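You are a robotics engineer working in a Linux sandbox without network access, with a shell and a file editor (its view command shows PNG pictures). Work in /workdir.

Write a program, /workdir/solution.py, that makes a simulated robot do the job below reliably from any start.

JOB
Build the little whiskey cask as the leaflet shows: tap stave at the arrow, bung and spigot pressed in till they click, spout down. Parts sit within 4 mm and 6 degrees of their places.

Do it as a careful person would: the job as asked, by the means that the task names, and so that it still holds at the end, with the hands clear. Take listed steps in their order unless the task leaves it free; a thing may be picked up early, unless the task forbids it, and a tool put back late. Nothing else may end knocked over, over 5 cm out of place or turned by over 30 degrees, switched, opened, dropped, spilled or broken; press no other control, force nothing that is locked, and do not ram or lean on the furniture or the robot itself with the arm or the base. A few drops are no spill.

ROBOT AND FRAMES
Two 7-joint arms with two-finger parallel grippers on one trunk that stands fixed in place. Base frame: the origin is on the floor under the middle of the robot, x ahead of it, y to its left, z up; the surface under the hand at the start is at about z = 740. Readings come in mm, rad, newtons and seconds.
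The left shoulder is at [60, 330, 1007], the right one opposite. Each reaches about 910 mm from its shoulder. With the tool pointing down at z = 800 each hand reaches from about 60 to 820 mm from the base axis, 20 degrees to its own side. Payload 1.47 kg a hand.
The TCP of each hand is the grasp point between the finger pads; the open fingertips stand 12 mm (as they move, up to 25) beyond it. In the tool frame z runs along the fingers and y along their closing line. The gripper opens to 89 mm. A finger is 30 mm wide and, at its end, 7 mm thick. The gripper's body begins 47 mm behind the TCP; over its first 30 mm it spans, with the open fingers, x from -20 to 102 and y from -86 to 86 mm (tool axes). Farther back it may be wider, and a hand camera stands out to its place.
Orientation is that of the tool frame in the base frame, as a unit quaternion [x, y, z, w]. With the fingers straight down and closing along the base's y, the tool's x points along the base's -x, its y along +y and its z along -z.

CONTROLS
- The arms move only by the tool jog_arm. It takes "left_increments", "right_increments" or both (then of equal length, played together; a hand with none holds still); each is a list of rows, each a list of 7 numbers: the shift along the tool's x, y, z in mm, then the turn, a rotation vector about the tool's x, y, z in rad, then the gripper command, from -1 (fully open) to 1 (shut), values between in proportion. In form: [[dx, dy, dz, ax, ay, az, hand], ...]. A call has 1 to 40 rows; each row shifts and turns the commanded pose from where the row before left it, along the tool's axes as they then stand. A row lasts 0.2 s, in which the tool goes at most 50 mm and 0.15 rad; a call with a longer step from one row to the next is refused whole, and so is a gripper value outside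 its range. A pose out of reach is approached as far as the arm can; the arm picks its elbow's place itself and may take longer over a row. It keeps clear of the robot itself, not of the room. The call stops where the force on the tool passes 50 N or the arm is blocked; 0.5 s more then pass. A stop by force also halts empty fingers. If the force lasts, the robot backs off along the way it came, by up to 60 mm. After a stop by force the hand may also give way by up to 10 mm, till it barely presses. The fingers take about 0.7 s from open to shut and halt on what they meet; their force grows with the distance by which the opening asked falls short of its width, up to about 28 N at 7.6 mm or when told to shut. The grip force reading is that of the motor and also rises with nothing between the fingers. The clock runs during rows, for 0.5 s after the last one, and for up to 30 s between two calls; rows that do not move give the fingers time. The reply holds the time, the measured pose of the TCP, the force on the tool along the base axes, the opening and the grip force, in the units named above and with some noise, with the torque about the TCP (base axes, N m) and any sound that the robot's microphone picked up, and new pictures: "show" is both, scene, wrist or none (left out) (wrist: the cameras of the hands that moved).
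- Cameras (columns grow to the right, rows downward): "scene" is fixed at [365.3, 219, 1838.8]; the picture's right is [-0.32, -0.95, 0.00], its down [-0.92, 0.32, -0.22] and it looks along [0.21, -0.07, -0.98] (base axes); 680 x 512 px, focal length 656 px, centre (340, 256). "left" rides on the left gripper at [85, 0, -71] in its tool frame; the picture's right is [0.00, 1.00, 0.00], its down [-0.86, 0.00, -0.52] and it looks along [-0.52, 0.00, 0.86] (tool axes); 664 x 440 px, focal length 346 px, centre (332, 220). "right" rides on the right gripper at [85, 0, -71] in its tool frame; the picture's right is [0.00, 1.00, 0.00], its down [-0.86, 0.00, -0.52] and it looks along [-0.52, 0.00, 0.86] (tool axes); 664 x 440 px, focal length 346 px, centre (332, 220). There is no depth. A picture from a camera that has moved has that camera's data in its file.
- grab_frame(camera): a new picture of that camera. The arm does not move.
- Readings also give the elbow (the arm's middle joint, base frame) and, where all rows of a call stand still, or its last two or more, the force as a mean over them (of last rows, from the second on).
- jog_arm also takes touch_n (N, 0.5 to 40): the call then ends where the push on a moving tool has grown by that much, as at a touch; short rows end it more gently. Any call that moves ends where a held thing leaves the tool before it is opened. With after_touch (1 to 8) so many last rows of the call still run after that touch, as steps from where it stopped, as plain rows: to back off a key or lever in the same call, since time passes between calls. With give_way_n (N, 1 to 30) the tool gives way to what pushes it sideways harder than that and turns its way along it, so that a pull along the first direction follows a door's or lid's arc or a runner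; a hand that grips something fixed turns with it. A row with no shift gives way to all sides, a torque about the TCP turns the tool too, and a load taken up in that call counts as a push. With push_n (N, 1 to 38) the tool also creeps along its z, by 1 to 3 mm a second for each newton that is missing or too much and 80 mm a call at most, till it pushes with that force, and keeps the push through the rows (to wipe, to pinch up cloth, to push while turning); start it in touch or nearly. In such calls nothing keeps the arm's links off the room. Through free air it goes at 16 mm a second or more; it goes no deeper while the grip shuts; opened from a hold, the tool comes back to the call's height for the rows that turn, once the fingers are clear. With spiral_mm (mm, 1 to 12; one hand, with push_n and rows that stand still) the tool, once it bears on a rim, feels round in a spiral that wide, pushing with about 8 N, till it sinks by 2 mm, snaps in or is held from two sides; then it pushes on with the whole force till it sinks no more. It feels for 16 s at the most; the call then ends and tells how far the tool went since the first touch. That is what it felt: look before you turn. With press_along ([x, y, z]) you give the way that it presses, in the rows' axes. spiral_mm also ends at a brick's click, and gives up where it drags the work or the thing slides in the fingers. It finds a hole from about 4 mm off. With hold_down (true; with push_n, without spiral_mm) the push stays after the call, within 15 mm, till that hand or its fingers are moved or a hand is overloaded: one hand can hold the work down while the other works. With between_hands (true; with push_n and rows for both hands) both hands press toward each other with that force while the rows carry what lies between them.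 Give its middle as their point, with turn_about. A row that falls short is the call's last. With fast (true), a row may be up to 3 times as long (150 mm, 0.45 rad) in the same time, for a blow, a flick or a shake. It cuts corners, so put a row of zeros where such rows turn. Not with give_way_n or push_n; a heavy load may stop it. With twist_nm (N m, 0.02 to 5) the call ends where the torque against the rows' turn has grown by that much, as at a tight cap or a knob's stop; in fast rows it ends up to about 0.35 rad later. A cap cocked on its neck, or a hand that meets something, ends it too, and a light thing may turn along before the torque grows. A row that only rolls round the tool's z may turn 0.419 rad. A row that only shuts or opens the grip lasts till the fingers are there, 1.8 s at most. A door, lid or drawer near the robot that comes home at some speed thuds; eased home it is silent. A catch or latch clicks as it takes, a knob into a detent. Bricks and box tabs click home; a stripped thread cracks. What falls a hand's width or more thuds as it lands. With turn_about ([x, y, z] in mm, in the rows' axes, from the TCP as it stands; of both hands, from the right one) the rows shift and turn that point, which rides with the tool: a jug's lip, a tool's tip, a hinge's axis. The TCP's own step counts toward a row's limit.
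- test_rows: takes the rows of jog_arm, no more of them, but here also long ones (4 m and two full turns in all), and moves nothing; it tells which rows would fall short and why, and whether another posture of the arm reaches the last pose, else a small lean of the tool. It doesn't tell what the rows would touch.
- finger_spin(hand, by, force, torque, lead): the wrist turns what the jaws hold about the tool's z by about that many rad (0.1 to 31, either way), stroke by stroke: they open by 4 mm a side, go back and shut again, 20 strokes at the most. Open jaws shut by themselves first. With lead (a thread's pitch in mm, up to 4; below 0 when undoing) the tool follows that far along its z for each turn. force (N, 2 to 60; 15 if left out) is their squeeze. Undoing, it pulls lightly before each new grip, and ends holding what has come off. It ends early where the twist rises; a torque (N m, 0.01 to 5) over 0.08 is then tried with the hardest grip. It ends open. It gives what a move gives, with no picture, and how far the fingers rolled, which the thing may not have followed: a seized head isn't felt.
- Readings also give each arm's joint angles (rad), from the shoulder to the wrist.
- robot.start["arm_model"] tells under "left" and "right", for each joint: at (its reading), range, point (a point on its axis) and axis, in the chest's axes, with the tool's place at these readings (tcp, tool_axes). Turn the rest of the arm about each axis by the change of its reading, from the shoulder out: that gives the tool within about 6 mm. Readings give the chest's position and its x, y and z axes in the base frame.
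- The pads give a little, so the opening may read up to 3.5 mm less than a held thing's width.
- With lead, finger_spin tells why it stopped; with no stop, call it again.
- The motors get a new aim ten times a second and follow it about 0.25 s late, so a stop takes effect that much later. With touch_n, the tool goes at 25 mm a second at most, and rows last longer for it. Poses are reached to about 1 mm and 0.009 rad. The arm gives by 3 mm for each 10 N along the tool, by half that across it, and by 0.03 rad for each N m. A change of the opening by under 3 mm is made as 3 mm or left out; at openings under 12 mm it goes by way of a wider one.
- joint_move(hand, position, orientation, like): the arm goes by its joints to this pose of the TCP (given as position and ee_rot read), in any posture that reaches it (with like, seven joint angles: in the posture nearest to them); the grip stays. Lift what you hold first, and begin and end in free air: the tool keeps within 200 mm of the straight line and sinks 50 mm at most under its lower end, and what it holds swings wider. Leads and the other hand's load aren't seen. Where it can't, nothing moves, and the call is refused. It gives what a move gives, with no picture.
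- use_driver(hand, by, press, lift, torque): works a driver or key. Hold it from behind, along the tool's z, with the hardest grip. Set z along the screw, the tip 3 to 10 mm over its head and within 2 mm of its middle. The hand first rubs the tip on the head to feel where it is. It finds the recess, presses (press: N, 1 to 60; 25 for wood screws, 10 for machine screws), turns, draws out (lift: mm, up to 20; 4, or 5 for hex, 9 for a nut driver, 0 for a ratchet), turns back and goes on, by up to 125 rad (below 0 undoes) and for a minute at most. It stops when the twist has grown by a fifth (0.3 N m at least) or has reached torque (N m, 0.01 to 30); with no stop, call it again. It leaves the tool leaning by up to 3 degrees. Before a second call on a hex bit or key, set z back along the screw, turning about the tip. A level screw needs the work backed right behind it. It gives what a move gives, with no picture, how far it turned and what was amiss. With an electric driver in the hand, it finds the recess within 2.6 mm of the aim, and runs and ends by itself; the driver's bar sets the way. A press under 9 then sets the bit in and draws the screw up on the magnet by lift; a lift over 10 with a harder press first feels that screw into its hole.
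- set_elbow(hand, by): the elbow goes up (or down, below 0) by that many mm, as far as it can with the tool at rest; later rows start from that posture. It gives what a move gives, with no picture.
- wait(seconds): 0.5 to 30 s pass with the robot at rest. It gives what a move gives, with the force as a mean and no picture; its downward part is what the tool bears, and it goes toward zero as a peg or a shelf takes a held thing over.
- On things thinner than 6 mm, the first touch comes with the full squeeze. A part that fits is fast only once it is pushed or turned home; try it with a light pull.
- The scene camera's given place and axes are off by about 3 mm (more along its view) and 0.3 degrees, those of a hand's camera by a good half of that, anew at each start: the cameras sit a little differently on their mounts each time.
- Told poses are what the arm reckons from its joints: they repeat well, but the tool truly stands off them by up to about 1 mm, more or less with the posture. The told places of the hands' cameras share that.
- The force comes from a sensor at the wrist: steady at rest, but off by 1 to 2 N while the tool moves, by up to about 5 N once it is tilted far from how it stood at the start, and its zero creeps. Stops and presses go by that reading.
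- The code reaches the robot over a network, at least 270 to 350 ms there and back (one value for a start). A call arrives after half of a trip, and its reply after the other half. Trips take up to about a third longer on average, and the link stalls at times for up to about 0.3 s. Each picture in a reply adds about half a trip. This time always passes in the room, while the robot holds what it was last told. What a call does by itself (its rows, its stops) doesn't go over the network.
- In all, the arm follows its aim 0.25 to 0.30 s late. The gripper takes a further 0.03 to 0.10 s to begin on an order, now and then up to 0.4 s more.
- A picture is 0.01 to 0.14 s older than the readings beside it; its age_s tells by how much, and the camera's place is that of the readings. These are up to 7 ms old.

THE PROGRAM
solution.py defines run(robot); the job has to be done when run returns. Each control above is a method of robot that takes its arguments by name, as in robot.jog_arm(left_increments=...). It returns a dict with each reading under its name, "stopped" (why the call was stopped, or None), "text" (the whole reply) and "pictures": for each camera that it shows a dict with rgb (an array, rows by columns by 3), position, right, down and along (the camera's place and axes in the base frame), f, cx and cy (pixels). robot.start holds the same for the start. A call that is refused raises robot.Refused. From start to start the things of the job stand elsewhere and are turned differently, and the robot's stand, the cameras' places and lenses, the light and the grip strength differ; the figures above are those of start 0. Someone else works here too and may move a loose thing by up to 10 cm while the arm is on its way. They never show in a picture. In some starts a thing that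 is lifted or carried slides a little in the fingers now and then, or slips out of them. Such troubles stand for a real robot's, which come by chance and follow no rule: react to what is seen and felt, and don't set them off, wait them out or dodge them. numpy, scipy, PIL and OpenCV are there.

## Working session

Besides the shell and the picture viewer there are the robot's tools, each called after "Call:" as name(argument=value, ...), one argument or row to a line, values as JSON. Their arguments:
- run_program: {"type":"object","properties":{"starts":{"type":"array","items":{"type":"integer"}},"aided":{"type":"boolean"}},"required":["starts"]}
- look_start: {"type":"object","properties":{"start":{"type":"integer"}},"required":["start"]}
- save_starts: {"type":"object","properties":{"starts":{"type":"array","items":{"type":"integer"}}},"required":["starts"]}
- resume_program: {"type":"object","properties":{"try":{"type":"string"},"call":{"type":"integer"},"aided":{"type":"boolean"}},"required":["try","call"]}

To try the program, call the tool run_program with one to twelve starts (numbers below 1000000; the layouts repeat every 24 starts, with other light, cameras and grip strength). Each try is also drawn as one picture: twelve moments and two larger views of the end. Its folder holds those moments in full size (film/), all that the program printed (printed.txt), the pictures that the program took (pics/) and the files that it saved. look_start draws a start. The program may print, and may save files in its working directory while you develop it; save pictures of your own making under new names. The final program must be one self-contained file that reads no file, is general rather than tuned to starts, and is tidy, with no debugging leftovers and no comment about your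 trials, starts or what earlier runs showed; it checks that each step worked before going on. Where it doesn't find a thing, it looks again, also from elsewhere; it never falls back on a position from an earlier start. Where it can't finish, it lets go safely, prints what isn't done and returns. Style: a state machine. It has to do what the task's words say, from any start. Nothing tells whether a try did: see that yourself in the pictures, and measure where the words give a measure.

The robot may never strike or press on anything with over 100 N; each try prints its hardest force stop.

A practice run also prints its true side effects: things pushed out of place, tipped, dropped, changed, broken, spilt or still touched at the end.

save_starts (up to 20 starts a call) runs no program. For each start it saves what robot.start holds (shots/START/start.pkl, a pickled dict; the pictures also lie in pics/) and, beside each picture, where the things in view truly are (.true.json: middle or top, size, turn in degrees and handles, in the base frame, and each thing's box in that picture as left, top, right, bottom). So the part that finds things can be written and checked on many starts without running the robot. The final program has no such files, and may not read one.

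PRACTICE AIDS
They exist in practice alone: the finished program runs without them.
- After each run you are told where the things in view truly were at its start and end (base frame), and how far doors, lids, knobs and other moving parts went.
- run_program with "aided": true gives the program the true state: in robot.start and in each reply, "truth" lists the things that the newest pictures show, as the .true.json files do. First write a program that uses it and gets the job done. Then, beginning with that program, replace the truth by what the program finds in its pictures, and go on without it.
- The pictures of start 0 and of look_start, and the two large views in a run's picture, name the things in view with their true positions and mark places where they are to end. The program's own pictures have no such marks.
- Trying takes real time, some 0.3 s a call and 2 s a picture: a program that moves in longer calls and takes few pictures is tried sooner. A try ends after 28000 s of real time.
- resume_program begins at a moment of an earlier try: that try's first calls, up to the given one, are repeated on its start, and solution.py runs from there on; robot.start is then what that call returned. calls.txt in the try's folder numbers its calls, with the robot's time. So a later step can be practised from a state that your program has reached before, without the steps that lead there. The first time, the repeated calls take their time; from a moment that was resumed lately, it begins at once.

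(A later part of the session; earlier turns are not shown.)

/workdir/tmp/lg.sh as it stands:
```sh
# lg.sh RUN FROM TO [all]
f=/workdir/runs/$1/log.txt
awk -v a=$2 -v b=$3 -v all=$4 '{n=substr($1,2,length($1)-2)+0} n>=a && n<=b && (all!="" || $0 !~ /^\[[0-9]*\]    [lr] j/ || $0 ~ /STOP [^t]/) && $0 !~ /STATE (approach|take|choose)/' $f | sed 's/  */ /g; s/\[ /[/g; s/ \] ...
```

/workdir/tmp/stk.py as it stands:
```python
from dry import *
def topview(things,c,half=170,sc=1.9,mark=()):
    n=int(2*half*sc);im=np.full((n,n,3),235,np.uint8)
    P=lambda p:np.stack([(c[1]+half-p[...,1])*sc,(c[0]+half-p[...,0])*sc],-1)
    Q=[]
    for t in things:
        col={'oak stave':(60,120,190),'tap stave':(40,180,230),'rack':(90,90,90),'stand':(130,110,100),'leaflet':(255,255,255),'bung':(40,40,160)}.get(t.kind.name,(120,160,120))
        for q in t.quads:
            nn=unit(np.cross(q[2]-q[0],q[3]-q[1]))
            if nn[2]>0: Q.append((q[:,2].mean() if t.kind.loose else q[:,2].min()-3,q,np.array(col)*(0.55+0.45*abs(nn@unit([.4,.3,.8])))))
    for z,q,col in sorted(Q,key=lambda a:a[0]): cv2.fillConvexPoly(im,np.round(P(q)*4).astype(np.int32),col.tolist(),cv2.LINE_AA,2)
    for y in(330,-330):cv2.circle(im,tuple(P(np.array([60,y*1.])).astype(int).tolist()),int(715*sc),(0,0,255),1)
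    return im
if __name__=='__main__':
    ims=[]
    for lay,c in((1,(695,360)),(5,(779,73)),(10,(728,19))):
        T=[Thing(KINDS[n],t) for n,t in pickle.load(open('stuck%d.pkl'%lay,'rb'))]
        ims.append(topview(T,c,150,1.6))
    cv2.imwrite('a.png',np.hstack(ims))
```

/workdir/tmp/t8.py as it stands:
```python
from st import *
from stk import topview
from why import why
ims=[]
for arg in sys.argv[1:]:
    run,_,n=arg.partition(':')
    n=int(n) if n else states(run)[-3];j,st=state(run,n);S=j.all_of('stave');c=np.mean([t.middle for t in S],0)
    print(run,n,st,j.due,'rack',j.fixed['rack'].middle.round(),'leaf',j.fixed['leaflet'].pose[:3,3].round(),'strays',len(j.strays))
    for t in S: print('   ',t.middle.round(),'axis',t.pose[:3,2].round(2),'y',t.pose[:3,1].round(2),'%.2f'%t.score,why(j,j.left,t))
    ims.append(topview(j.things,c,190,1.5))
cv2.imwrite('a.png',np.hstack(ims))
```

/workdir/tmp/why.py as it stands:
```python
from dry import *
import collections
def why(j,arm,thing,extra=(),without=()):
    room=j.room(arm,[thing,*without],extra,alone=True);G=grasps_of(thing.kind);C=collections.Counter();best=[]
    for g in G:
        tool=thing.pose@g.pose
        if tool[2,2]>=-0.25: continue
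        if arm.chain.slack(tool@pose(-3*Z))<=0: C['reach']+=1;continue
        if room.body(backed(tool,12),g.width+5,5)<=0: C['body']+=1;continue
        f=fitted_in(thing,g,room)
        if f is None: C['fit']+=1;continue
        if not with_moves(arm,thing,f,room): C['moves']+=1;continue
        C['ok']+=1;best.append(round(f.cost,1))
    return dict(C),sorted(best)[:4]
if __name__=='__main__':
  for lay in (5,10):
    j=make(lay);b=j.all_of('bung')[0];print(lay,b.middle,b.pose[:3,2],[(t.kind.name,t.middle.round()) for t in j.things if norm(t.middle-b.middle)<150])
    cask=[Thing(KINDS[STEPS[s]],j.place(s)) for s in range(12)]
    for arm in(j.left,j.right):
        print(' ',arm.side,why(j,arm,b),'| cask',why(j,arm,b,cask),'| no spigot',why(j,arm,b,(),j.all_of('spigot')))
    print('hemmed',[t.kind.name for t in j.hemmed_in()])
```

Call:
run_program(
  starts=[427,428,411,417,426,431,429,430,408,409,410,412],
  aided=true,
)

```text
start 427: the program ran to its end; ended at 1595 s after 954 calls; force stops 0; side effects: none; picture: runs/026_start427/film.png
truly, at the start (base frame, mm): cask stand middle [592.0, 60.0, 761.0], turned -90.0 degrees; tap stave middle [566.0, 357.0, 808.0], turned -90.0 degrees; oak stave middle [567.0, 286.0, 808.0], turned -90.0 degrees; oak stave middle [607.0, 213.0, 756.0], turned -167.0 degrees; oak stave middle [728.0, 456.0, 748.0], turned 65.0 degrees; oak stave middle [643.0, 314.0, 769.0], turned -120.0 degrees; oak stave middle [705.0, 277.0, 761.0], turned 173.0 degrees; oak stave middle [801.0, 294.0, 774.0], turned 45.0 degrees; oak stave middle [829.0, 319.0, 748.0], turned -51.0 degrees; iron hoop middle [409.0, -56.0, 746.0], turned -150.0 degrees; copper hoop middle [687.0, -98.0, 746.0], turned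 78.0 degrees; brass hoop middle [573.0, -263.0, 746.0], turned -10.0 degrees; cask head middle [737.0, -275.0, 754.0], turned -128.0 degrees; bung middle [734.0, 71.0, 762.0], turned -97.0 degrees; brass spigot middle [742.0, 124.0, 773.0], turned -97.0 degrees; finial middle [570.0, -405.0, 759.0], turned -90.0 degrees
truly, at the end (base frame, mm): cask stand middle [593.0, 60.0, 761.0], turned -90.0 degrees; tap stave middle [553.0, 61.0, 826.0], turned -91.0 degrees; oak stave middle [570.0, 23.0, 826.0], turned -45.0 degrees; oak stave middle [570.0, 97.0, 826.0], turned -135.0 degrees; oak stave middle [607.0, 9.0, 826.0], turned 0.0 degrees; oak stave middle [643.0, 97.0, 826.0], turned 135.0 degrees; oak stave middle [607.0, 112.0, 826.0], turned 179.0 degrees; iron hoop middle [606.0, 60.0, 840.0], turned -99.0 degrees; copper hoop middle [606.0, 60.0, 860.0], turned 55.0 degrees; brass hoop middle [606.0, 60.0, 881.0], turned 11.0 degrees; cask head middle [605.0, 61.0, 896.0], turned -128.0 degrees; bung middle [605.0, 61.0, 910.0], turned 91.0 degrees; brass spigot middle [537.0, 61.0, 806.0], turned -91.0 degrees; finial middle [570.0, -405.0, 759.0], turned -90.0 degrees; finial middle [570.0, -475.0, 759.0], turned -90.0 degrees; spreader disc middle [570.0, -545.0, 753.0], turned -90.0 degrees
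set_spigot: the spigot isn't in its place
survey: joint_move was refused: it found no way there; nothing moved
choose: no spigot can be taken
The cask is built.
END done built 14 calls 946

start 428: the program ran to its end; ended at 1801 s after 1007 calls; force stops 0; side effects: none; picture: runs/026_start428/film.png
truly, at the start (base frame, mm): cask stand middle [565.0, 59.0, 761.0], turned -80.0 degrees; tap stave middle [453.0, 350.0, 808.0], turned -59.0 degrees; oak stave middle [491.0, 289.0, 808.0], turned -59.0 degrees; oak stave middle [643.0, 228.0, 748.0], turned 117.0 degrees; oak stave middle [414.0, 434.0, 748.0], turned 76.0 degrees; oak stave middle [534.0, 420.0, 764.0], turned 34.0 degrees; oak stave middle [591.0, 268.0, 808.0], turned -59.0 degrees; oak stave middle [880.0, 354.0, 748.0], turned 23.0 degrees; oak stave middle [845.0, 304.0, 748.0], turned 19.0 degrees; iron hoop middle [581.0, -108.0, 746.0], turned -86.0 degrees; copper hoop middle [733.0, -102.0, 746.0], turned -88.0 degrees; brass hoop middle [424.0, -234.0, 746.0], turned -152.0 degrees; cask head middle [765.0, -244.0, 754.0], turned -20.0 degrees; bung middle [704.0, 11.0, 752.0], turned 130.0 degrees; brass spigot middle [733.0, 127.0, 773.0], turned -90.0 degrees; stave holder middle [561.0, 332.0, 750.0], turned -59.0 degrees
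truly, at the end (base frame, mm): cask stand middle [566.0, 60.0, 761.0], turned -80.0 degrees; tap stave middle [526.0, 55.0, 826.0], turned -81.0 degrees; oak stave middle [609.0, 104.0, 826.0], turned 144.0 degrees; oak stave middle [537.0, 93.0, 826.0], turned -126.0 degrees; oak stave middle [571.0, 113.0, 826.0], turned -171.0 degrees; iron hoop middle [579.0, 62.0, 840.0], turned -1.0 degrees; copper hoop middle [579.0, 62.0, 860.0], turned -123.0 degrees; brass hoop middle [579.0, 62.0, 881.0], turned -140.0 degrees; cask head middle [579.0, 61.0, 896.0], turned -58.0 degrees; bung middle [579.0, 61.0, 911.0], turned 150.0 degrees; brass spigot middle [511.0, 52.0, 806.0], turned -81.0 degrees; finial middle [570.0, -405.0, 759.0], turned -90.0 degrees; finial middle [570.0, -475.0, 759.0], turned -90.0 degrees; stave holder middle [562.0, 332.0, 750.0], turned -59.0 degrees; spreader disc middle [570.0, -545.0, 753.0], turned -90.0 degrees; plain pillar middle [645.0, -545.0, 798.0], turned -90.0 degrees
set_down: the oak stave slipped out of the left hand
set_down: the stand has moved
take: the oak stave isn't between the fingers as it should be
The cask is built.
END done built 14 calls 1003

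start 411: the program ran to its end; ended at 1402 s after 881 calls; force stops 0; side effects: none; picture: runs/026_start411/film.png
truly, at the start (base frame, mm): cask stand middle [611.0, 64.0, 761.0], turned -90.0 degrees; tap stave middle [566.0, 357.0, 808.0], turned -90.0 degrees; oak stave middle [568.0, 285.0, 808.0], turned -90.0 degrees; oak stave middle [376.0, 179.0, 748.0], turned -1.0 degrees; oak stave middle [623.0, 440.0, 748.0], turned 122.0 degrees; oak stave middle [786.0, 401.0, 750.0], turned 84.0 degrees; oak stave middle [631.0, 152.0, 773.0], turned 14.0 degrees; oak stave middle [823.0, 342.0, 802.0], turned 28.0 degrees; oak stave middle [767.0, 320.0, 750.0], turned -3.0 degrees; iron hoop middle [554.0, -119.0, 746.0], turned -88.0 degrees; copper hoop middle [740.0, -100.0, 746.0], turned -90.0 degrees; brass hoop middle [482.0, -282.0, 746.0], turned -54.0 degrees; cask head middle [739.0, -251.0, 754.0], turned 116.0 degrees; bung middle [768.0, -3.0, 752.0], turned -54.0 degrees; brass spigot middle [766.0, 113.0, 773.0], turned -102.0 degrees; finial middle [570.0, -405.0, 759.0], turned -90.0 degrees
truly, at the end (base frame, mm): cask stand middle [612.0, 65.0, 761.0], turned -90.0 degrees; tap stave middle [571.0, 66.0, 826.0], turned -91.0 degrees; oak stave middle [662.0, 101.0, 826.0], turned 134.0 degrees; oak stave middle [626.0, 116.0, 826.0], turned 179.0 degrees; oak stave middle [589.0, 102.0, 826.0], turned -136.0 degrees; iron hoop middle [624.0, 65.0, 840.0], turned -24.0 degrees; copper hoop middle [625.0, 65.0, 860.0], turned -93.0 degrees; brass hoop middle [624.0, 65.0, 881.0], turned 6.0 degrees; cask head middle [624.0, 65.0, 896.0], turned 111.0 degrees; bung middle [624.0, 65.0, 910.0], turned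 148.0 degrees; brass spigot middle [556.0, 66.0, 806.0], turned -91.0 degrees; finial middle [570.0, -405.0, 759.0], turned -90.0 degrees; finial middle [570.0, -475.0, 759.0], turned -90.0 degrees; spreader disc middle [570.0, -545.0, 753.0], turned -90.0 degrees; plain pillar middle [645.0, -545.0, 798.0], turned -90.0 degrees; rosemary basket middle [645.0, -475.0, 766.0], turned -90.0 degrees
slide: the oak stave didn't slide as it should
The cask is built.
END done built 14 calls 877

start 417: the program ran to its end; ended at 1599 s after 934 calls; force stops 0; side effects: none; picture: runs/026_start417/film.png
truly, at the start (base frame, mm): cask stand middle [560.0, 58.0, 761.0], turned -98.0 degrees; tap stave middle [566.0, 357.0, 808.0], turned -90.0 degrees; oak stave middle [370.0, 273.0, 748.0], turned 38.0 degrees; oak stave middle [545.0, 251.0, 762.0], turned 98.0 degrees; oak stave middle [623.0, 461.0, 748.0], turned 23.0 degrees; oak stave middle [648.0, 285.0, 808.0], turned -90.0 degrees; oak stave middle [618.0, 232.0, 808.0], turned 18.0 degrees; oak stave middle [844.0, 440.0, 748.0], turned -103.0 degrees; oak stave middle [761.0, 302.0, 761.0], turned 95.0 degrees; iron hoop middle [522.0, -104.0, 746.0], turned -89.0 degrees; copper hoop middle [731.0, -74.0, 746.0], turned -95.0 degrees; brass hoop middle [538.0, -262.0, 746.0], turned -171.0 degrees; cask head middle [830.0, -235.0, 754.0], turned -80.0 degrees; bung middle [805.0, 38.0, 752.0], turned -18.0 degrees; brass spigot middle [738.0, 111.0, 773.0], turned -95.0 degrees; stave holder middle [650.0, 285.0, 750.0], turned -90.0 degrees
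truly, at the end (base frame, mm): cask stand middle [561.0, 58.0, 761.0], turned -98.0 degrees; tap stave middle [521.0, 63.0, 826.0], turned -98.0 degrees; oak stave middle [582.0, 107.0, 826.0], turned 170.0 degrees; oak stave middle [615.0, 86.0, 826.0], turned 125.0 degrees; oak stave middle [544.0, 99.0, 826.0], turned -145.0 degrees; iron hoop middle [572.0, 56.0, 840.0], turned 179.0 degrees; copper hoop middle [572.0, 56.0, 860.0], turned -136.0 degrees; brass hoop middle [573.0, 55.0, 881.0], turned -121.0 degrees; cask head middle [572.0, 54.0, 896.0], turned -113.0 degrees; bung middle [572.0, 54.0, 910.0], turned -47.0 degrees; brass spigot middle [505.0, 66.0, 806.0], turned -98.0 degrees; finial middle [570.0, -405.0, 759.0], turned -90.0 degrees; finial middle [570.0, -475.0, 759.0], turned -90.0 degrees; spreader disc middle [570.0, -545.0, 753.0], turned -90.0 degrees; plain pillar middle [645.0, -545.0, 798.0], turned -90.0 degrees; rosemary basket middle [645.0, -475.0, 766.0], turned -90.0 degrees
take: the oak stave slipped out of the left hand
take: the oak stave isn't between the fingers as it should be
take: the oak stave slipped out of the left hand
The cask is built.
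END done built 14 calls 932

start 426: the program ran to its end; ended at 2500 s after 1265 calls; force stops 0; side effects: none; picture: runs/026_start426/film.png
truly, at the start (base frame, mm): cask stand middle [545.0, 122.0, 761.0], turned -99.0 degrees; tap stave middle [652.0, 424.0, 808.0], turned -89.0 degrees; oak stave middle [489.0, 368.0, 748.0], turned -59.0 degrees; oak stave middle [514.0, 284.0, 748.0], turned 25.0 degrees; oak stave middle [840.0, 531.0, 748.0], turned 155.0 degrees; oak stave middle [771.0, 352.0, 769.0], turned -97.0 degrees; oak stave middle [737.0, 282.0, 808.0], turned -89.0 degrees; oak stave middle [924.0, 451.0, 748.0], turned -97.0 degrees; oak stave middle [854.0, 431.0, 760.0], turned 154.0 degrees; iron hoop middle [649.0, -92.0, 746.0], turned -83.0 degrees; copper hoop middle [790.0, -50.0, 746.0], turned -90.0 degrees; brass hoop middle [463.0, -106.0, 746.0], turned -19.0 degrees; cask head middle [759.0, -254.0, 754.0], turned -179.0 degrees; bung middle [677.0, 115.0, 752.0], turned -117.0 degrees; brass spigot middle [757.0, 161.0, 773.0], turned -87.0 degrees; finial middle [620.0, -355.0, 759.0], turned -90.0 degrees
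truly, at the end (base frame, mm): cask stand middle [545.0, 122.0, 761.0], turned -99.0 degrees; tap stave middle [505.0, 128.0, 826.0], turned -99.0 degrees; oak stave middle [587.0, 78.0, 826.0], turned 35.0 degrees; oak stave middle [549.0, 69.0, 826.0], turned -10.0 degrees; oak stave middle [600.0, 149.0, 826.0], turned 125.0 degrees; oak stave middle [608.0, 111.0, 826.0], turned 80.0 degrees; oak stave middle [515.0, 90.0, 826.0], turned -54.0 degrees; oak stave middle [948.0, 517.0, 748.0], turned -132.0 degrees; oak stave middle [567.0, 171.0, 826.0], turned 171.0 degrees; iron hoop middle [649.0, -92.0, 746.0], turned -83.0 degrees; copper hoop middle [790.0, -50.0, 746.0], turned -90.0 degrees; brass hoop middle [463.0, -106.0, 746.0], turned -19.0 degrees; cask head middle [759.0, -254.0, 754.0], turned -179.0 degrees; bung middle [677.0, 115.0, 752.0], turned -117.0 degrees; brass spigot middle [757.0, 161.0, 773.0], turned -87.0 degrees; finial middle [620.0, -425.0, 759.0], turned -90.0 degrees
set_stave: no clear way for the right arm
set_down: the oak stave slipped out of the left hand
slide: the oak stave didn't slide as it should
approach: joint_move was refused: it found no way there; nothing moved
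slide: the oak stave didn't slide as it should
slide: the oak stave didn't slide as it should
approach: the oak stave isn't where it was
slide: the oak stave didn't slide as it should
approach: the oak stave isn't where it was
approach: the oak stave isn't where it was
take: the oak stave slipped out of the left hand
choose: no oak stave can be taken
choose: no oak stave can be taken
choose: no oak stave can be taken
choose: no oak stave can be taken
choose: no oak stave can be taken
choose: no oak stave can be taken
choose: no oak stave can be taken
choose: no oak stave can be taken
choose: no oak stave can be taken
choose: no oak stave can be taken
choose: no oak stave can be taken
choose: no oak stave can be taken
Not done: oak stave, iron hoop, copper hoop, brass hoop, head, bung, spigot
END done built 7 calls 1259

start 431: the program ran to its end; ended at 1713 s after 874 calls; force stops 0; side effects: none; picture: runs/026_start431/film.png
truly, at the start (base frame, mm): cask stand middle [574.0, 105.0, 761.0], turned 86.0 degrees; tap stave middle [566.0, 407.0, 808.0], turned -90.0 degrees; oak stave middle [473.0, 352.0, 802.0], turned 52.0 degrees; oak stave middle [525.0, 257.0, 748.0], turned -2.0 degrees; oak stave middle [679.0, 408.0, 767.0], turned 84.0 degrees; oak stave middle [648.0, 335.0, 808.0], turned -90.0 degrees; oak stave middle [648.0, 263.0, 808.0], turned -90.0 degrees; oak stave middle [769.0, 400.0, 750.0], turned 4.0 degrees; oak stave middle [807.0, 358.0, 753.0], turned 98.0 degrees; iron hoop middle [583.0, -68.0, 746.0], turned -82.0 degrees; copper hoop middle [740.0, -50.0, 746.0], turned -90.0 degrees; brass hoop middle [388.0, -135.0, 746.0], turned 163.0 degrees; cask head middle [771.0, -237.0, 754.0], turned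 32.0 degrees; bung middle [716.0, 43.0, 752.0], turned 146.0 degrees; brass spigot middle [748.0, 180.0, 773.0], turned -106.0 degrees; finial middle [570.0, -355.0, 759.0], turned -90.0 degrees
truly, at the end (base frame, mm): cask stand middle [574.0, 105.0, 761.0], turned 86.0 degrees; tap stave middle [614.0, 100.0, 826.0], turned 85.0 degrees; oak stave middle [602.0, 138.0, 826.0], turned 130.0 degrees; oak stave middle [537.0, 260.0, 748.0], turned 6.0 degrees; oak stave middle [510.0, 112.0, 826.0], turned -96.0 degrees; oak stave middle [566.0, 158.0, 826.0], turned 175.0 degrees; oak stave middle [528.0, 146.0, 826.0], turned -140.0 degrees; oak stave middle [778.0, 404.0, 748.0], turned 0.0 degrees; oak stave middle [521.0, 74.0, 826.0], turned -51.0 degrees; iron hoop middle [583.0, -68.0, 746.0], turned -82.0 degrees; copper hoop middle [740.0, -50.0, 746.0], turned -90.0 degrees; brass hoop middle [388.0, -135.0, 746.0], turned 163.0 degrees; cask head middle [771.0, -237.0, 754.0], turned 32.0 degrees; bung middle [716.0, 43.0, 752.0], turned 146.0 degrees; brass spigot middle [748.0, 180.0, 773.0], turned -106.0 degrees; finial middle [570.0, -425.0, 759.0], turned -90.0 degrees
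take: the oak stave slipped out of the left hand
take: the oak stave slipped out of the left hand
take: the fingers met something on the way to the oak stave
take: the fingers met something on the way to the oak stave
take: the fingers met something on the way to the oak stave
take: the fingers met something on the way to the oak stave
take: the fingers met something on the way to the oak stave
take: the fingers met something on the way to the oak stave
take: the fingers met something on the way to the oak stave
take: the fingers met something on the way to the oak stave
take: the fingers met something on the way to the oak stave
take: the fingers met something on the way to the oak stave
take: the fingers met something on the way to the oak stave
Not done: oak stave, oak stave, iron hoop, copper hoop, brass hoop, head, bung, spigot
END done built 6 calls 874

start 429: the program ran to its end; ended at 1708 s after 983 calls; force stops 1, the hardest at 50 N; side effects: none; picture: runs/026_start429/film.png
truly, at the start (base frame, mm): cask stand middle [588.0, 48.0, 761.0], turned -89.0 degrees; tap stave middle [566.0, 357.0, 808.0], turned -91.0 degrees; oak stave middle [427.0, 351.0, 748.0], turned 1.0 degrees; oak stave middle [400.0, 167.0, 748.0], turned -172.0 degrees; oak stave middle [530.0, 393.0, 752.0], turned -49.0 degrees; oak stave middle [648.0, 285.0, 808.0], turned -90.0 degrees; oak stave middle [691.0, 126.0, 748.0], turned 22.0 degrees; oak stave middle [728.0, 459.0, 748.0], turned 40.0 degrees; oak stave middle [695.0, 262.0, 754.0], turned -172.0 degrees; iron hoop middle [563.0, -132.0, 746.0], turned 11.0 degrees; copper hoop middle [740.0, -100.0, 746.0], turned -90.0 degrees; brass hoop middle [451.0, -306.0, 746.0], turned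 25.0 degrees; cask head middle [694.0, -278.0, 754.0], turned -7.0 degrees; bung middle [739.0, 3.0, 752.0], turned 153.0 degrees; brass spigot middle [761.0, 119.0, 773.0], turned -99.0 degrees; finial middle [570.0, -405.0, 759.0], turned -90.0 degrees
truly, at the end (base frame, mm): cask stand middle [588.0, 48.0, 761.0], turned -89.0 degrees; tap stave middle [548.0, 47.0, 827.0], turned -89.0 degrees; oak stave middle [566.0, 9.0, 826.0], turned -43.0 degrees; oak stave middle [601.0, 100.0, 826.0], turned -180.0 degrees; oak stave middle [637.0, 85.0, 826.0], turned 136.0 degrees; oak stave middle [565.0, 85.0, 826.0], turned -134.0 degrees; iron hoop middle [600.0, 48.0, 840.0], turned -49.0 degrees; copper hoop middle [600.0, 48.0, 860.0], turned -135.0 degrees; brass hoop middle [601.0, 48.0, 881.0], turned 40.0 degrees; cask head middle [600.0, 46.0, 896.0], turned -66.0 degrees; bung middle [600.0, 46.0, 910.0], turned 148.0 degrees; brass spigot middle [532.0, 47.0, 807.0], turned -89.0 degrees; finial middle [570.0, -405.0, 759.0], turned -90.0 degrees; finial middle [570.0, -475.0, 759.0], turned -90.0 degrees; spreader disc middle [570.0, -545.0, 753.0], turned -90.0 degrees; plain pillar middle [645.0, -545.0, 798.0], turned -90.0 degrees
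set_stave: the oak stave doesn't go in
set_stave: the stave met something on its way down
take: the bung isn't between the fingers as it should be
take: the bung isn't between the fingers as it should be
take: the bung isn't between the fingers as it should be
The cask is built.
END done built 14 calls 983

start 430: the program ran to its end; ended at 1751 s after 972 calls; force stops 1, the hardest at 50 N; side effects: none; picture: runs/026_start430/film.png
truly, at the start (base frame, mm): cask stand middle [567.0, 50.0, 761.0], turned -91.0 degrees; tap stave middle [566.0, 357.0, 808.0], turned -90.0 degrees; oak stave middle [486.0, 247.0, 748.0], turned -26.0 degrees; oak stave middle [644.0, 207.0, 771.0], turned -78.0 degrees; oak stave middle [614.0, 406.0, 750.0], turned 0.0 degrees; oak stave middle [648.0, 285.0, 808.0], turned -90.0 degrees; oak stave middle [690.0, 168.0, 751.0], turned 171.0 degrees; oak stave middle [842.0, 407.0, 748.0], turned 57.0 degrees; oak stave middle [754.0, 240.0, 757.0], turned 75.0 degrees; iron hoop middle [577.0, -119.0, 746.0], turned -88.0 degrees; copper hoop middle [725.0, -103.0, 746.0], turned -87.0 degrees; brass hoop middle [486.0, -262.0, 746.0], turned -80.0 degrees; cask head middle [694.0, -277.0, 754.0], turned -18.0 degrees; bung middle [751.0, 10.0, 762.0], turned -79.0 degrees; brass spigot middle [742.0, 63.0, 773.0], turned -79.0 degrees; finial middle [570.0, -405.0, 759.0], turned -90.0 degrees
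truly, at the end (base frame, mm): cask stand middle [568.0, 51.0, 761.0], turned -91.0 degrees; tap stave middle [527.0, 52.0, 826.0], turned -91.0 degrees; oak stave middle [544.0, 14.0, 826.0], turned -46.0 degrees; oak stave middle [582.0, 102.0, 826.0], turned 178.0 degrees; oak stave middle [618.0, 86.0, 826.0], turned 134.0 degrees; oak stave middle [546.0, 89.0, 826.0], turned -136.0 degrees; iron hoop middle [580.0, 50.0, 840.0], turned -76.0 degrees; copper hoop middle [580.0, 51.0, 860.0], turned -140.0 degrees; brass hoop middle [580.0, 51.0, 881.0], turned -66.0 degrees; cask head middle [578.0, 50.0, 896.0], turned -79.0 degrees; bung middle [578.0, 50.0, 910.0], turned -152.0 degrees; brass spigot middle [511.0, 52.0, 806.0], turned -91.0 degrees; finial middle [570.0, -405.0, 759.0], turned -90.0 degrees; finial middle [570.0, -475.0, 759.0], turned -90.0 degrees; spreader disc middle [570.0, -545.0, 753.0], turned -90.0 degrees; plain pillar middle [645.0, -545.0, 798.0], turned -90.0 degrees
slide: the oak stave didn't slide as it should
take: the iron hoop slipped out of the right hand
set_spigot: the spigot isn't in its place
The cask is built.
END done built 14 calls 972

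start 408: the program ran to its end; ended at 1827 s after 1005 calls; force stops 1, the hardest at 50 N; side effects: none; picture: runs/026_start408/film.png
truly, at the start (base frame, mm): cask stand middle [509.0, 125.0, 761.0], turned -91.0 degrees; tap stave middle [542.0, 460.0, 808.0], turned -101.0 degrees; oak stave middle [531.0, 389.0, 808.0], turned -100.0 degrees; oak stave middle [509.0, 321.0, 808.0], turned -100.0 degrees; oak stave middle [688.0, 483.0, 749.0], turned -99.0 degrees; oak stave middle [593.0, 482.0, 754.0], turned 163.0 degrees; oak stave middle [541.0, 308.0, 799.0], turned -119.0 degrees; oak stave middle [900.0, 415.0, 748.0], turned -165.0 degrees; oak stave middle [808.0, 397.0, 748.0], turned 172.0 degrees; iron hoop middle [528.0, -62.0, 746.0], turned 90.0 degrees; copper hoop middle [708.0, -57.0, 746.0], turned -86.0 degrees; brass hoop middle [516.0, -211.0, 746.0], turned 112.0 degrees; cask head middle [774.0, -216.0, 754.0], turned 81.0 degrees; bung middle [763.0, 63.0, 752.0], turned 91.0 degrees; brass spigot middle [676.0, 107.0, 773.0], turned -86.0 degrees; finial middle [570.0, -355.0, 759.0], turned -90.0 degrees
truly, at the end (base frame, mm): cask stand middle [510.0, 126.0, 761.0], turned -91.0 degrees; tap stave middle [469.0, 127.0, 826.0], turned -92.0 degrees; oak stave middle [485.0, 90.0, 826.0], turned -46.0 degrees; oak stave middle [524.0, 177.0, 826.0], turned 179.0 degrees; oak stave middle [521.0, 74.0, 826.0], turned -1.0 degrees; oak stave middle [559.0, 89.0, 826.0], turned 44.0 degrees; oak stave middle [560.0, 161.0, 826.0], turned 134.0 degrees; oak stave middle [486.0, 163.0, 826.0], turned -136.0 degrees; iron hoop middle [522.0, 125.0, 840.0], turned 88.0 degrees; copper hoop middle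 [522.0, 125.0, 860.0], turned -119.0 degrees; brass hoop middle [522.0, 125.0, 881.0], turned 113.0 degrees; cask head middle [521.0, 126.0, 896.0], turned 47.0 degrees; bung middle [521.0, 126.0, 910.0], turned 167.0 degrees; brass spigot middle [454.0, 127.0, 806.0], turned -92.0 degrees; finial middle [570.0, -425.0, 759.0], turned -90.0 degrees; finial middle [570.0, -355.0, 759.0], turned -90.0 degrees
set_down: the oak stave slipped out of the left hand
set_stave: the oak stave slipped out of the left hand
take: the oak stave slipped out of the left hand
The cask is built.
END done built 14 calls 1003

start 409: the program ran to its end; ended at 1483 s after 861 calls; force stops 0; side effects: none; picture: runs/026_start409/film.png
truly, at the start (base frame, mm): cask stand middle [592.0, 60.0, 761.0], turned -90.0 degrees; tap stave middle [566.0, 357.0, 808.0], turned -90.0 degrees; oak stave middle [400.0, 252.0, 748.0], turned 122.0 degrees; oak stave middle [534.0, 193.0, 749.0], turned 0.0 degrees; oak stave middle [590.0, 432.0, 748.0], turned -151.0 degrees; oak stave middle [670.0, 298.0, 768.0], turned 82.0 degrees; oak stave middle [618.0, 220.0, 808.0], turned 33.0 degrees; oak stave middle [710.0, 451.0, 748.0], turned 106.0 degrees; oak stave middle [691.0, 382.0, 755.0], turned -172.0 degrees; iron hoop middle [414.0, -52.0, 746.0], turned -78.0 degrees; copper hoop middle [724.0, -100.0, 746.0], turned -84.0 degrees; brass hoop middle [423.0, -285.0, 746.0], turned -151.0 degrees; cask head middle [826.0, -271.0, 754.0], turned 114.0 degrees; bung middle [761.0, 13.0, 762.0], turned -84.0 degrees; brass spigot middle [757.0, 66.0, 773.0], turned -84.0 degrees; stave holder middle [650.0, 285.0, 750.0], turned -90.0 degrees
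truly, at the end (base frame, mm): cask stand middle [593.0, 60.0, 761.0], turned -90.0 degrees; tap stave middle [552.0, 62.0, 826.0], turned -90.0 degrees; oak stave middle [641.0, 98.0, 826.0], turned 136.0 degrees; oak stave middle [605.0, 112.0, 826.0], turned -179.0 degrees; oak stave middle [569.0, 23.0, 826.0], turned -45.0 degrees; oak stave middle [569.0, 97.0, 826.0], turned -135.0 degrees; iron hoop middle [605.0, 60.0, 840.0], turned -66.0 degrees; copper hoop middle [605.0, 60.0, 860.0], turned -95.0 degrees; brass hoop middle [605.0, 60.0, 881.0], turned -95.0 degrees; cask head middle [604.0, 59.0, 896.0], turned 79.0 degrees; bung middle [604.0, 59.0, 911.0], turned -173.0 degrees; brass spigot middle [537.0, 62.0, 806.0], turned -90.0 degrees; finial middle [570.0, -405.0, 759.0], turned -90.0 degrees; finial middle [570.0, -475.0, 759.0], turned -90.0 degrees; spreader disc middle [570.0, -545.0, 753.0], turned -90.0 degrees; plain pillar middle [645.0, -545.0, 798.0], turned -90.0 degrees
approach: the bung isn't where it was
The cask is built.
END done built 14 calls 859

start 410: the program ran to its end; ended at 1637 s after 921 calls; force stops 0; side effects: none; picture: runs/026_start410/film.png
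truly, at the start (base frame, mm): cask stand middle [572.0, 73.0, 761.0], turned 97.0 degrees; tap stave middle [566.0, 357.0, 808.0], turned -90.0 degrees; oak stave middle [607.0, 320.0, 808.0], turned -117.0 degrees; oak stave middle [663.0, 241.0, 769.0], turned -90.0 degrees; oak stave middle [647.0, 455.0, 748.0], turned 69.0 degrees; oak stave middle [760.0, 280.0, 765.0], turned 73.0 degrees; oak stave middle [713.0, 201.0, 754.0], turned -46.0 degrees; oak stave middle [873.0, 311.0, 802.0], turned 46.0 degrees; oak stave middle [814.0, 321.0, 749.0], turned -31.0 degrees; iron hoop middle [551.0, -110.0, 746.0], turned -90.0 degrees; copper hoop middle [729.0, -107.0, 746.0], turned -99.0 degrees; brass hoop middle [487.0, -268.0, 746.0], turned 56.0 degrees; cask head middle [722.0, -269.0, 754.0], turned 122.0 degrees; bung middle [804.0, 13.0, 752.0], turned -164.0 degrees; brass spigot middle [726.0, 82.0, 773.0], turned -91.0 degrees; stave holder middle [650.0, 285.0, 750.0], turned -90.0 degrees
truly, at the end (base frame, mm): cask stand middle [572.0, 73.0, 761.0], turned 97.0 degrees; tap stave middle [612.0, 78.0, 826.0], turned 97.0 degrees; oak stave middle [592.0, 112.0, 826.0], turned 142.0 degrees; oak stave middle [508.0, 65.0, 826.0], turned -83.0 degrees; oak stave middle [520.0, 104.0, 826.0], turned -130.0 degrees; oak stave middle [554.0, 123.0, 826.0], turned -174.0 degrees; iron hoop middle [559.0, 71.0, 840.0], turned -14.0 degrees; copper hoop middle [559.0, 71.0, 860.0], turned -90.0 degrees; brass hoop middle [560.0, 71.0, 881.0], turned 136.0 degrees; cask head middle [559.0, 70.0, 896.0], turned -144.0 degrees; bung middle [559.0, 70.0, 911.0], turned 78.0 degrees; brass spigot middle [628.0, 80.0, 806.0], turned 97.0 degrees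; finial middle [570.0, -405.0, 759.0], turned -90.0 degrees; finial middle [570.0, -475.0, 759.0], turned -90.0 degrees; spreader disc middle [570.0, -545.0, 753.0], turned -90.0 degrees; plain pillar middle [645.0, -545.0, 798.0], turned -90.0 degrees
set_down: the oak stave can't be made out in the hand
recover: the oak stave slipped out of the left hand
choose: no oak stave can be taken
The cask is built.
END done built 14 calls 921

start 412: the program ran to its end; ended at 1752 s after 994 calls; force stops 0; side effects: none; picture: runs/026_start412/film.png
truly, at the start (base frame, mm): cask stand middle [587.0, 58.0, 761.0], turned -94.0 degrees; tap stave middle [423.0, 366.0, 808.0], turned -70.0 degrees; oak stave middle [400.0, 262.0, 749.0], turned -174.0 degrees; oak stave middle [404.0, 188.0, 755.0], turned 105.0 degrees; oak stave middle [510.0, 515.0, 748.0], turned -165.0 degrees; oak stave middle [493.0, 309.0, 754.0], turned -162.0 degrees; oak stave middle [615.0, 251.0, 754.0], turned 1.0 degrees; oak stave middle [566.0, 526.0, 748.0], turned 13.0 degrees; oak stave middle [780.0, 243.0, 802.0], turned 63.0 degrees; iron hoop middle [573.0, -130.0, 746.0], turned 1.0 degrees; copper hoop middle [729.0, -110.0, 746.0], turned -81.0 degrees; brass hoop middle [399.0, -237.0, 746.0], turned -123.0 degrees; cask head middle [694.0, -270.0, 754.0], turned -9.0 degrees; bung middle [705.0, 27.0, 752.0], turned 179.0 degrees; brass spigot middle [754.0, 144.0, 773.0], turned -79.0 degrees; stave holder middle [526.0, 327.0, 750.0], turned -70.0 degrees
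truly, at the end (base frame, mm): cask stand middle [588.0, 59.0, 761.0], turned -94.0 degrees; tap stave middle [547.0, 61.0, 826.0], turned -94.0 degrees; oak stave middle [640.0, 90.0, 827.0], turned 130.0 degrees; oak stave middle [605.0, 109.0, 827.0], turned 176.0 degrees; oak stave middle [566.0, 97.0, 826.0], turned -139.0 degrees; oak stave middle [561.0, 23.0, 826.0], turned -49.0 degrees; iron hoop middle [600.0, 57.0, 841.0], turned -75.0 degrees; copper hoop middle [600.0, 57.0, 861.0], turned -111.0 degrees; brass hoop middle [600.0, 57.0, 882.0], turned -87.0 degrees; cask head middle [599.0, 56.0, 896.0], turned -52.0 degrees; bung middle [599.0, 56.0, 910.0], turned 157.0 degrees; brass spigot middle [532.0, 62.0, 806.0], turned -94.0 degrees; finial middle [570.0, -405.0, 759.0], turned -90.0 degrees; finial middle [570.0, -475.0, 759.0], turned -90.0 degrees; stave holder middle [526.0, 327.0, 750.0], turned -70.0 degrees; spreader disc middle [570.0, -545.0, 753.0], turned -90.0 degrees
choose: no tap stave can be taken
approach: the oak stave isn't where it was
The cask is built.
END done built 14 calls 989
```

```bash
cd /workdir; bash tmp/sm.sh 026_start431 026_start426 | cut -c1-330 | uniq | grep -v "can be taken"; for r in 429 430 408; do grep -n "STOP [^ti]" runs/026_start$r/log.txt | cut -c1-170; done
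```

```text
== 026_start431
[24] missing ['oak stave'] strays 6194
 41:Ltap(566,407 c1) =>0 73:L(471,351 c1) =>1 106:L(648,334 c1) =>2 141:L(648,262 c1)
  [150] take: the oak stave slipped out of the left hand
 183:L(589,262 t88 c4)~ 218:L(399,255 c1) =>3 248:L(679,407 t94 c8)~ 283:L(401,279 t88 c4)~ 313:L(401,279 c1) =>4 347:L(807,357 t102 c8)~ 380:L(399,260 t90 c4)~ 411:L(399,259 c1) =>5 449:L(525,255 t91 c11)~
  [457] take: the oak stave slipped out of the left hand
 487:L(774,403 t88 c10)~
  [491] take: the fingers met something on the way to the oak stave
 523:L(774,404 t87 c10)~
  [528] take: the fingers met something on the way to the oak stave
 559:L(774,404 t87 c10)~
  [565] take: the fingers met something on the way to the oak stave
 597:L(774,403 t87 c10)~
  [603] take: the fingers met something on the way to the oak stave
 635:L(775,403 t87 c9)~
  [641] take: the fingers met something on the way to the oak stave
 673:L(775,403 t87 c9)~
  [679] take: the fingers met something on the way to the oak stave
 713:L(776,403 t88 c10)~
  [717] take: the fingers met something on the way to the oak stave
 747:L(777,403 t88 c9)~
  [753] take: the fingers met something on the way to the oak stave
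 789:L(776,403 t88 c9)~
  [795] take: the fingers met something on the way to the oak stave
 831:L(777,403 t89 c12)~
  [835] take: the fingers met something on the way to the oak stave
 866:L(777,403 t89 c10)~
  [872] take: the fingers met something on the way to the oak stave
  [874] Not done: oak stave, oak stave, iron hoop, copper hoop, brass hoop, head, bung, spigot
  [874] END done built 6 real 1996
== 026_start426
40:Ltap(652,423 c1) =>0 73:L(737,280 c1) =>1 113:L(514,283 t90 c5)~ 139:L(401,260 c1)
  [158] set_stave: no clear way for the right arm
 =>2 186:L(489,367 t89 c4)~ 215:L(399,277 c1) =>3 246:L(771,351 t90 c8)~ 274:L(399,279 t90 c4)~ 301:L(400,280 c1) =>4 332:L(840,530 t90 c12)~
  [341] set_down: the oak stave slipped out of the left hand
 374:L(764,437 t91 c2)S 388:L(752,507 t93 c0)S
  [401] slide: the oak stave didn't slide as it should
  [425] missing ['oak stave'] strays 4501
 430:L(695,552 t90 c4)~
  [458] approach: joint_move was refused: it found no way there; nothing moved
 488:L(400,279 c2) =>5 523:L(854,430 t95 c2)S
  [533] slide: the oak stave didn't slide as it should
 563:L(866,402 t83 c1)S
  [576] slide: the oak stave didn't slide as it should
 612:L(874,401 t84 c1)S
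  [628] approach: the oak stave isn't where it was
 657:L(892,393 t84 c2)S
  [669] slide: the oak stave didn't slide as it should
 699:L(896,387 t84 c6)S 716:L(895,386 t83 c2)S
  [733] approach: the oak stave isn't where it was
 761:L(884,496 t84 c1)S 778:L(842,558 t90 c2)S
  [795] approach: the oak stave isn't where it was
  [819] missing ['oak stave'] strays 10969
 823:L(782,577 t89 c10)~ 858:L(400,280 t89 c4)~
  [867] take: the oak stave slipped out of the left hand
 899:L(414,288 t89 c4)~ 929:L(399,277 c1) =>6
  [1051] missing ['oak stave'] strays 11859
  [1159] missing ['oak stave'] strays 12072
  [1197] missing ['oak stave'] strays 11078
  [1259] Not done: oak stave, iron hoop, copper hoop, brass hoop, head, bung, spigot
  [1259] END done built 7 real 2679
```

```bash
cd /workdir; W=170 bash tmp/lg.sh 026_start431 445 528 | grep -v "recheck\|hoop\|head\|spigot\|bung\|leaflet\|holder\| rack\|\] stand\|82[5-8].\] tilt [01]$" | head -40;  W=170 bash tmp/lg.sh 026_start431 488 492 all | grep jog; for r in 429 430 408; do grep -n "STOP" runs/026_start$r/log.txt | grep -v "STOP touch" | cut -c1-200; done; cd tmp; python3 t8.py 026_start431 026_start426
```

```text
[447] refit oak stave True 0.63 [524.8 254.9 748.6] tilt 90.5 [0.8 -0.3 -0.2 0.2 1.8 -0.1] ERR [-0.2 -2.1 0.6]
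[449] refit oak stave True 0.64 [524.8 255. 748.6] tilt 90.5 [0. 0.1 0. 0. -0.1 0.] ERR [-0.2 -2. 0.6]
[449] TAKE left oak stave [525. 255. 749.] tilt 91 cost 11.0 final 0 width 42.1 open 47.1 at [0. -20.3 32.] way [0. 1. -0.] down 5
[455] feel left 0.4
[457] PRINT take: the oak stave slipped out of the left hand
[457] STATE recover built 6 real 1313
[458] STATE survey built 6 real 1314
[483] missing [] strays 0
[483] oak stave 0.66 [773. 404. 749.] tilt 87
[483] oak stave 0.57 [537. 259. 749.] tilt 90
[487] refit oak stave True 0.57 [774. 403.4 749.2] tilt 87.6 [0.9 -0.4 -0.1 1.1 0.6 0.6] ERR [-1. -1.6 0.2]
[487] TAKE left oak stave [774. 403. 749.] tilt 88 cost 10.2 final 0 width 40.2 open 45.2 at [3.1 -24.8 40.6] way [-0.1 0.86 -0.5] down 28
[491] feel left 13.5
[491] PRINT take: the fingers met something on the way to the oak stave
[491] STATE recover built 6 real 1393
[492] STATE survey built 6 real 1395
[517] missing [] strays 0
[517] oak stave 0.57 [774. 404. 749.] tilt 88
[517] oak stave 0.57 [538. 259. 749.] tilt 90
[521] refit oak stave True 0.66 [773.6 403.6 749.3] tilt 86.8 [0. -0.3 0.2 -0.7 0.1 -0.2] ERR [-1.4 -1.4 0.3]
[523] refit oak stave True 0.69 [773.6 403.6 749.4] tilt 86.8 [-0. 0. 0.1 -0. 0.6 -0.] ERR [-1.4 -1.4 0.4]
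[523] TAKE left oak stave [774. 404. 749.] tilt 87 cost 10.8 final 0 width 39.8 open 44.8 at [3.4 -25.6 41.1] way [-0.1 0.86 -0.5] down 27
[528] feel left 11.4
[528] PRINT take: the fingers met something on the way to the oak stave
[528] STATE recover built 6 real 1460
[488] l jog_ 1 [771. 328.3 842.] w 45.2 F [-0.7 -0.7 0.4] t 980.7
[489] l jog_ 1 [771. 328.5 842.] w 45.2 F [-0.6 -0.6 0.5] t 981.9
[490] l jog_ 2 [771.4 347.3 808.] w 45.2 F [-0.6 -0.8 0.2] t 983.2
[491] l jog_ 8 T [771.7 357.5 787.9] w 45.2 F [-1. -0.5 1.6] t 985.7 STOP touch
[492] l jog_ 7 [769.3 336.6 845.5] w 45.2 F [-0.7 -0.8 0.5] t 988.4
234:[171]    l jog_ 4  [599.2  -2.5 894.7] w 11.6 F [ 0.1 -0.1 -0.9] t 334.7 STOP it sank and bears again, or is held from two sides; the comm the left tool went since the first touch=[-0.1, 0.4, -6.1
257:[191]    l jog_ 4  [599.9  -2.2 885.9] w 11.6 F [-0.4  0.   1.1] t 383.8 STOP it sank and bears again, or is held from two sides; the comm the left tool went since the first touch=[0.3, 0.0, -14.4
661:[550]    l jog_ 4  [563.2  78.2 886.8] w 11.6 F [-1.6  0.3  0.9] t 1029.6 STOP it sank and bears again, or is held from two sides; the comm the left tool went since the first touch=[0.2, 0.6, -14.
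1099:[907]    l jog_ 1  [597.9  45.7 949.6] w 0.0 F [-1.8  0.1  1.9] t 1587.3 STOP the force on the tool passed its limit at 50 N (the readings heard=snap stops so far=1, the hardest at 50 N
965:[801]    l jog_ 1  [578.8  53.6 949.4] w 0.0 F [1.1 0.2 0.5] t 1455.8 STOP the force on the tool passed its limit at 50 N (the readings heard=snap stops so far=1, the hardest at 50 N
329:[259]    l join 0  [584.3 381.8 937.5] w 0.0 F [-0.9  0.4  0.7] t 516.9 STOP the held thing left the tool; the commanded pose is now the 
495:[396]    l jog_ 6  [ 515.1  187.  1013.2] w 0.0 F [-0.1 -0.3 -0.1] t 768.3 STOP the held thing left the tool; the commanded pose is now the  heard=thud
546:[433]    l jog_ 3  [496.9 322.7 942.1] w 0.0 F [ 0.  -0.3 -0.2] t 845.0 STOP the held thing left the tool; the commanded pose is now the 
1091:[901]    l jog_ 1  [520.9 129.3 949.2] w 0.0 F [ 0.1 -0.6  0.9] t 1653.6 STOP the force on the tool passed its limit at 50 N (the readings heard=snap stops so far=1, the hardest at 50 N
026_start431 861 choose 6 rack [649. 334. 751.] leaf [912. 100. 740.] strays 0
    [777. 403. 749.] axis [-0.01 -1.    0.01] y [-0.1  -0.01 -0.99] 0.68 ({'reach': 392, 'fit': 94, 'ok': 52, 'moves': 10}, [np.float64(9.3), np.float64(9.4), np.float64(9.8), np.float64(10.0)])
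    [537. 259. 749.] axis [ 0.12 -0.99 -0.01] y [ 0.1   0.02 -0.99] 0.57 ({'body': 315, 'fit': 231, 'ok': 2}, [np.float64(11.6), np.float64(12.1)])
026_start426 1212 survey 7 rack [736. 354. 751.] leaf [960. 111. 740.] strays 11078
numpy/_core/fromnumeric.py:3860: RuntimeWarning: Mean of empty slice.
  return _methods._mean(a, axis=axis, dtype=dtype,
numpy/_core/_methods.py:144: RuntimeWarning: invalid value encountered in scalar divide
  ret = ret.dtype.type(ret / rcount)
Traceback (most recent call last):
  File "/workdir/tmp/t8.py", line 10, in <module>
    ims.append(topview(j.things,c,190,1.5))
               ~~~~~~~^^^^^^^^^^^^^^^^^^^^
  File "/workdir/tmp/stk.py", line 11, in topview
    for z,q,col in sorted(Q,key=lambda a:a[0]): cv2.fillConvexPoly(im,np.round(P(q)*4).astype(np.int32),col.tolist(),cv2.LINE_AA,2)
                                                                               ~^^^
  File "/workdir/tmp/stk.py", line 4, in <lambda>
    P=lambda p:np.stack([(c[1]+half-p[...,1])*sc,(c[0]+half-p[...,0])*sc],-1)
                          ~^^^
IndexError: invalid index to scalar variable.
```

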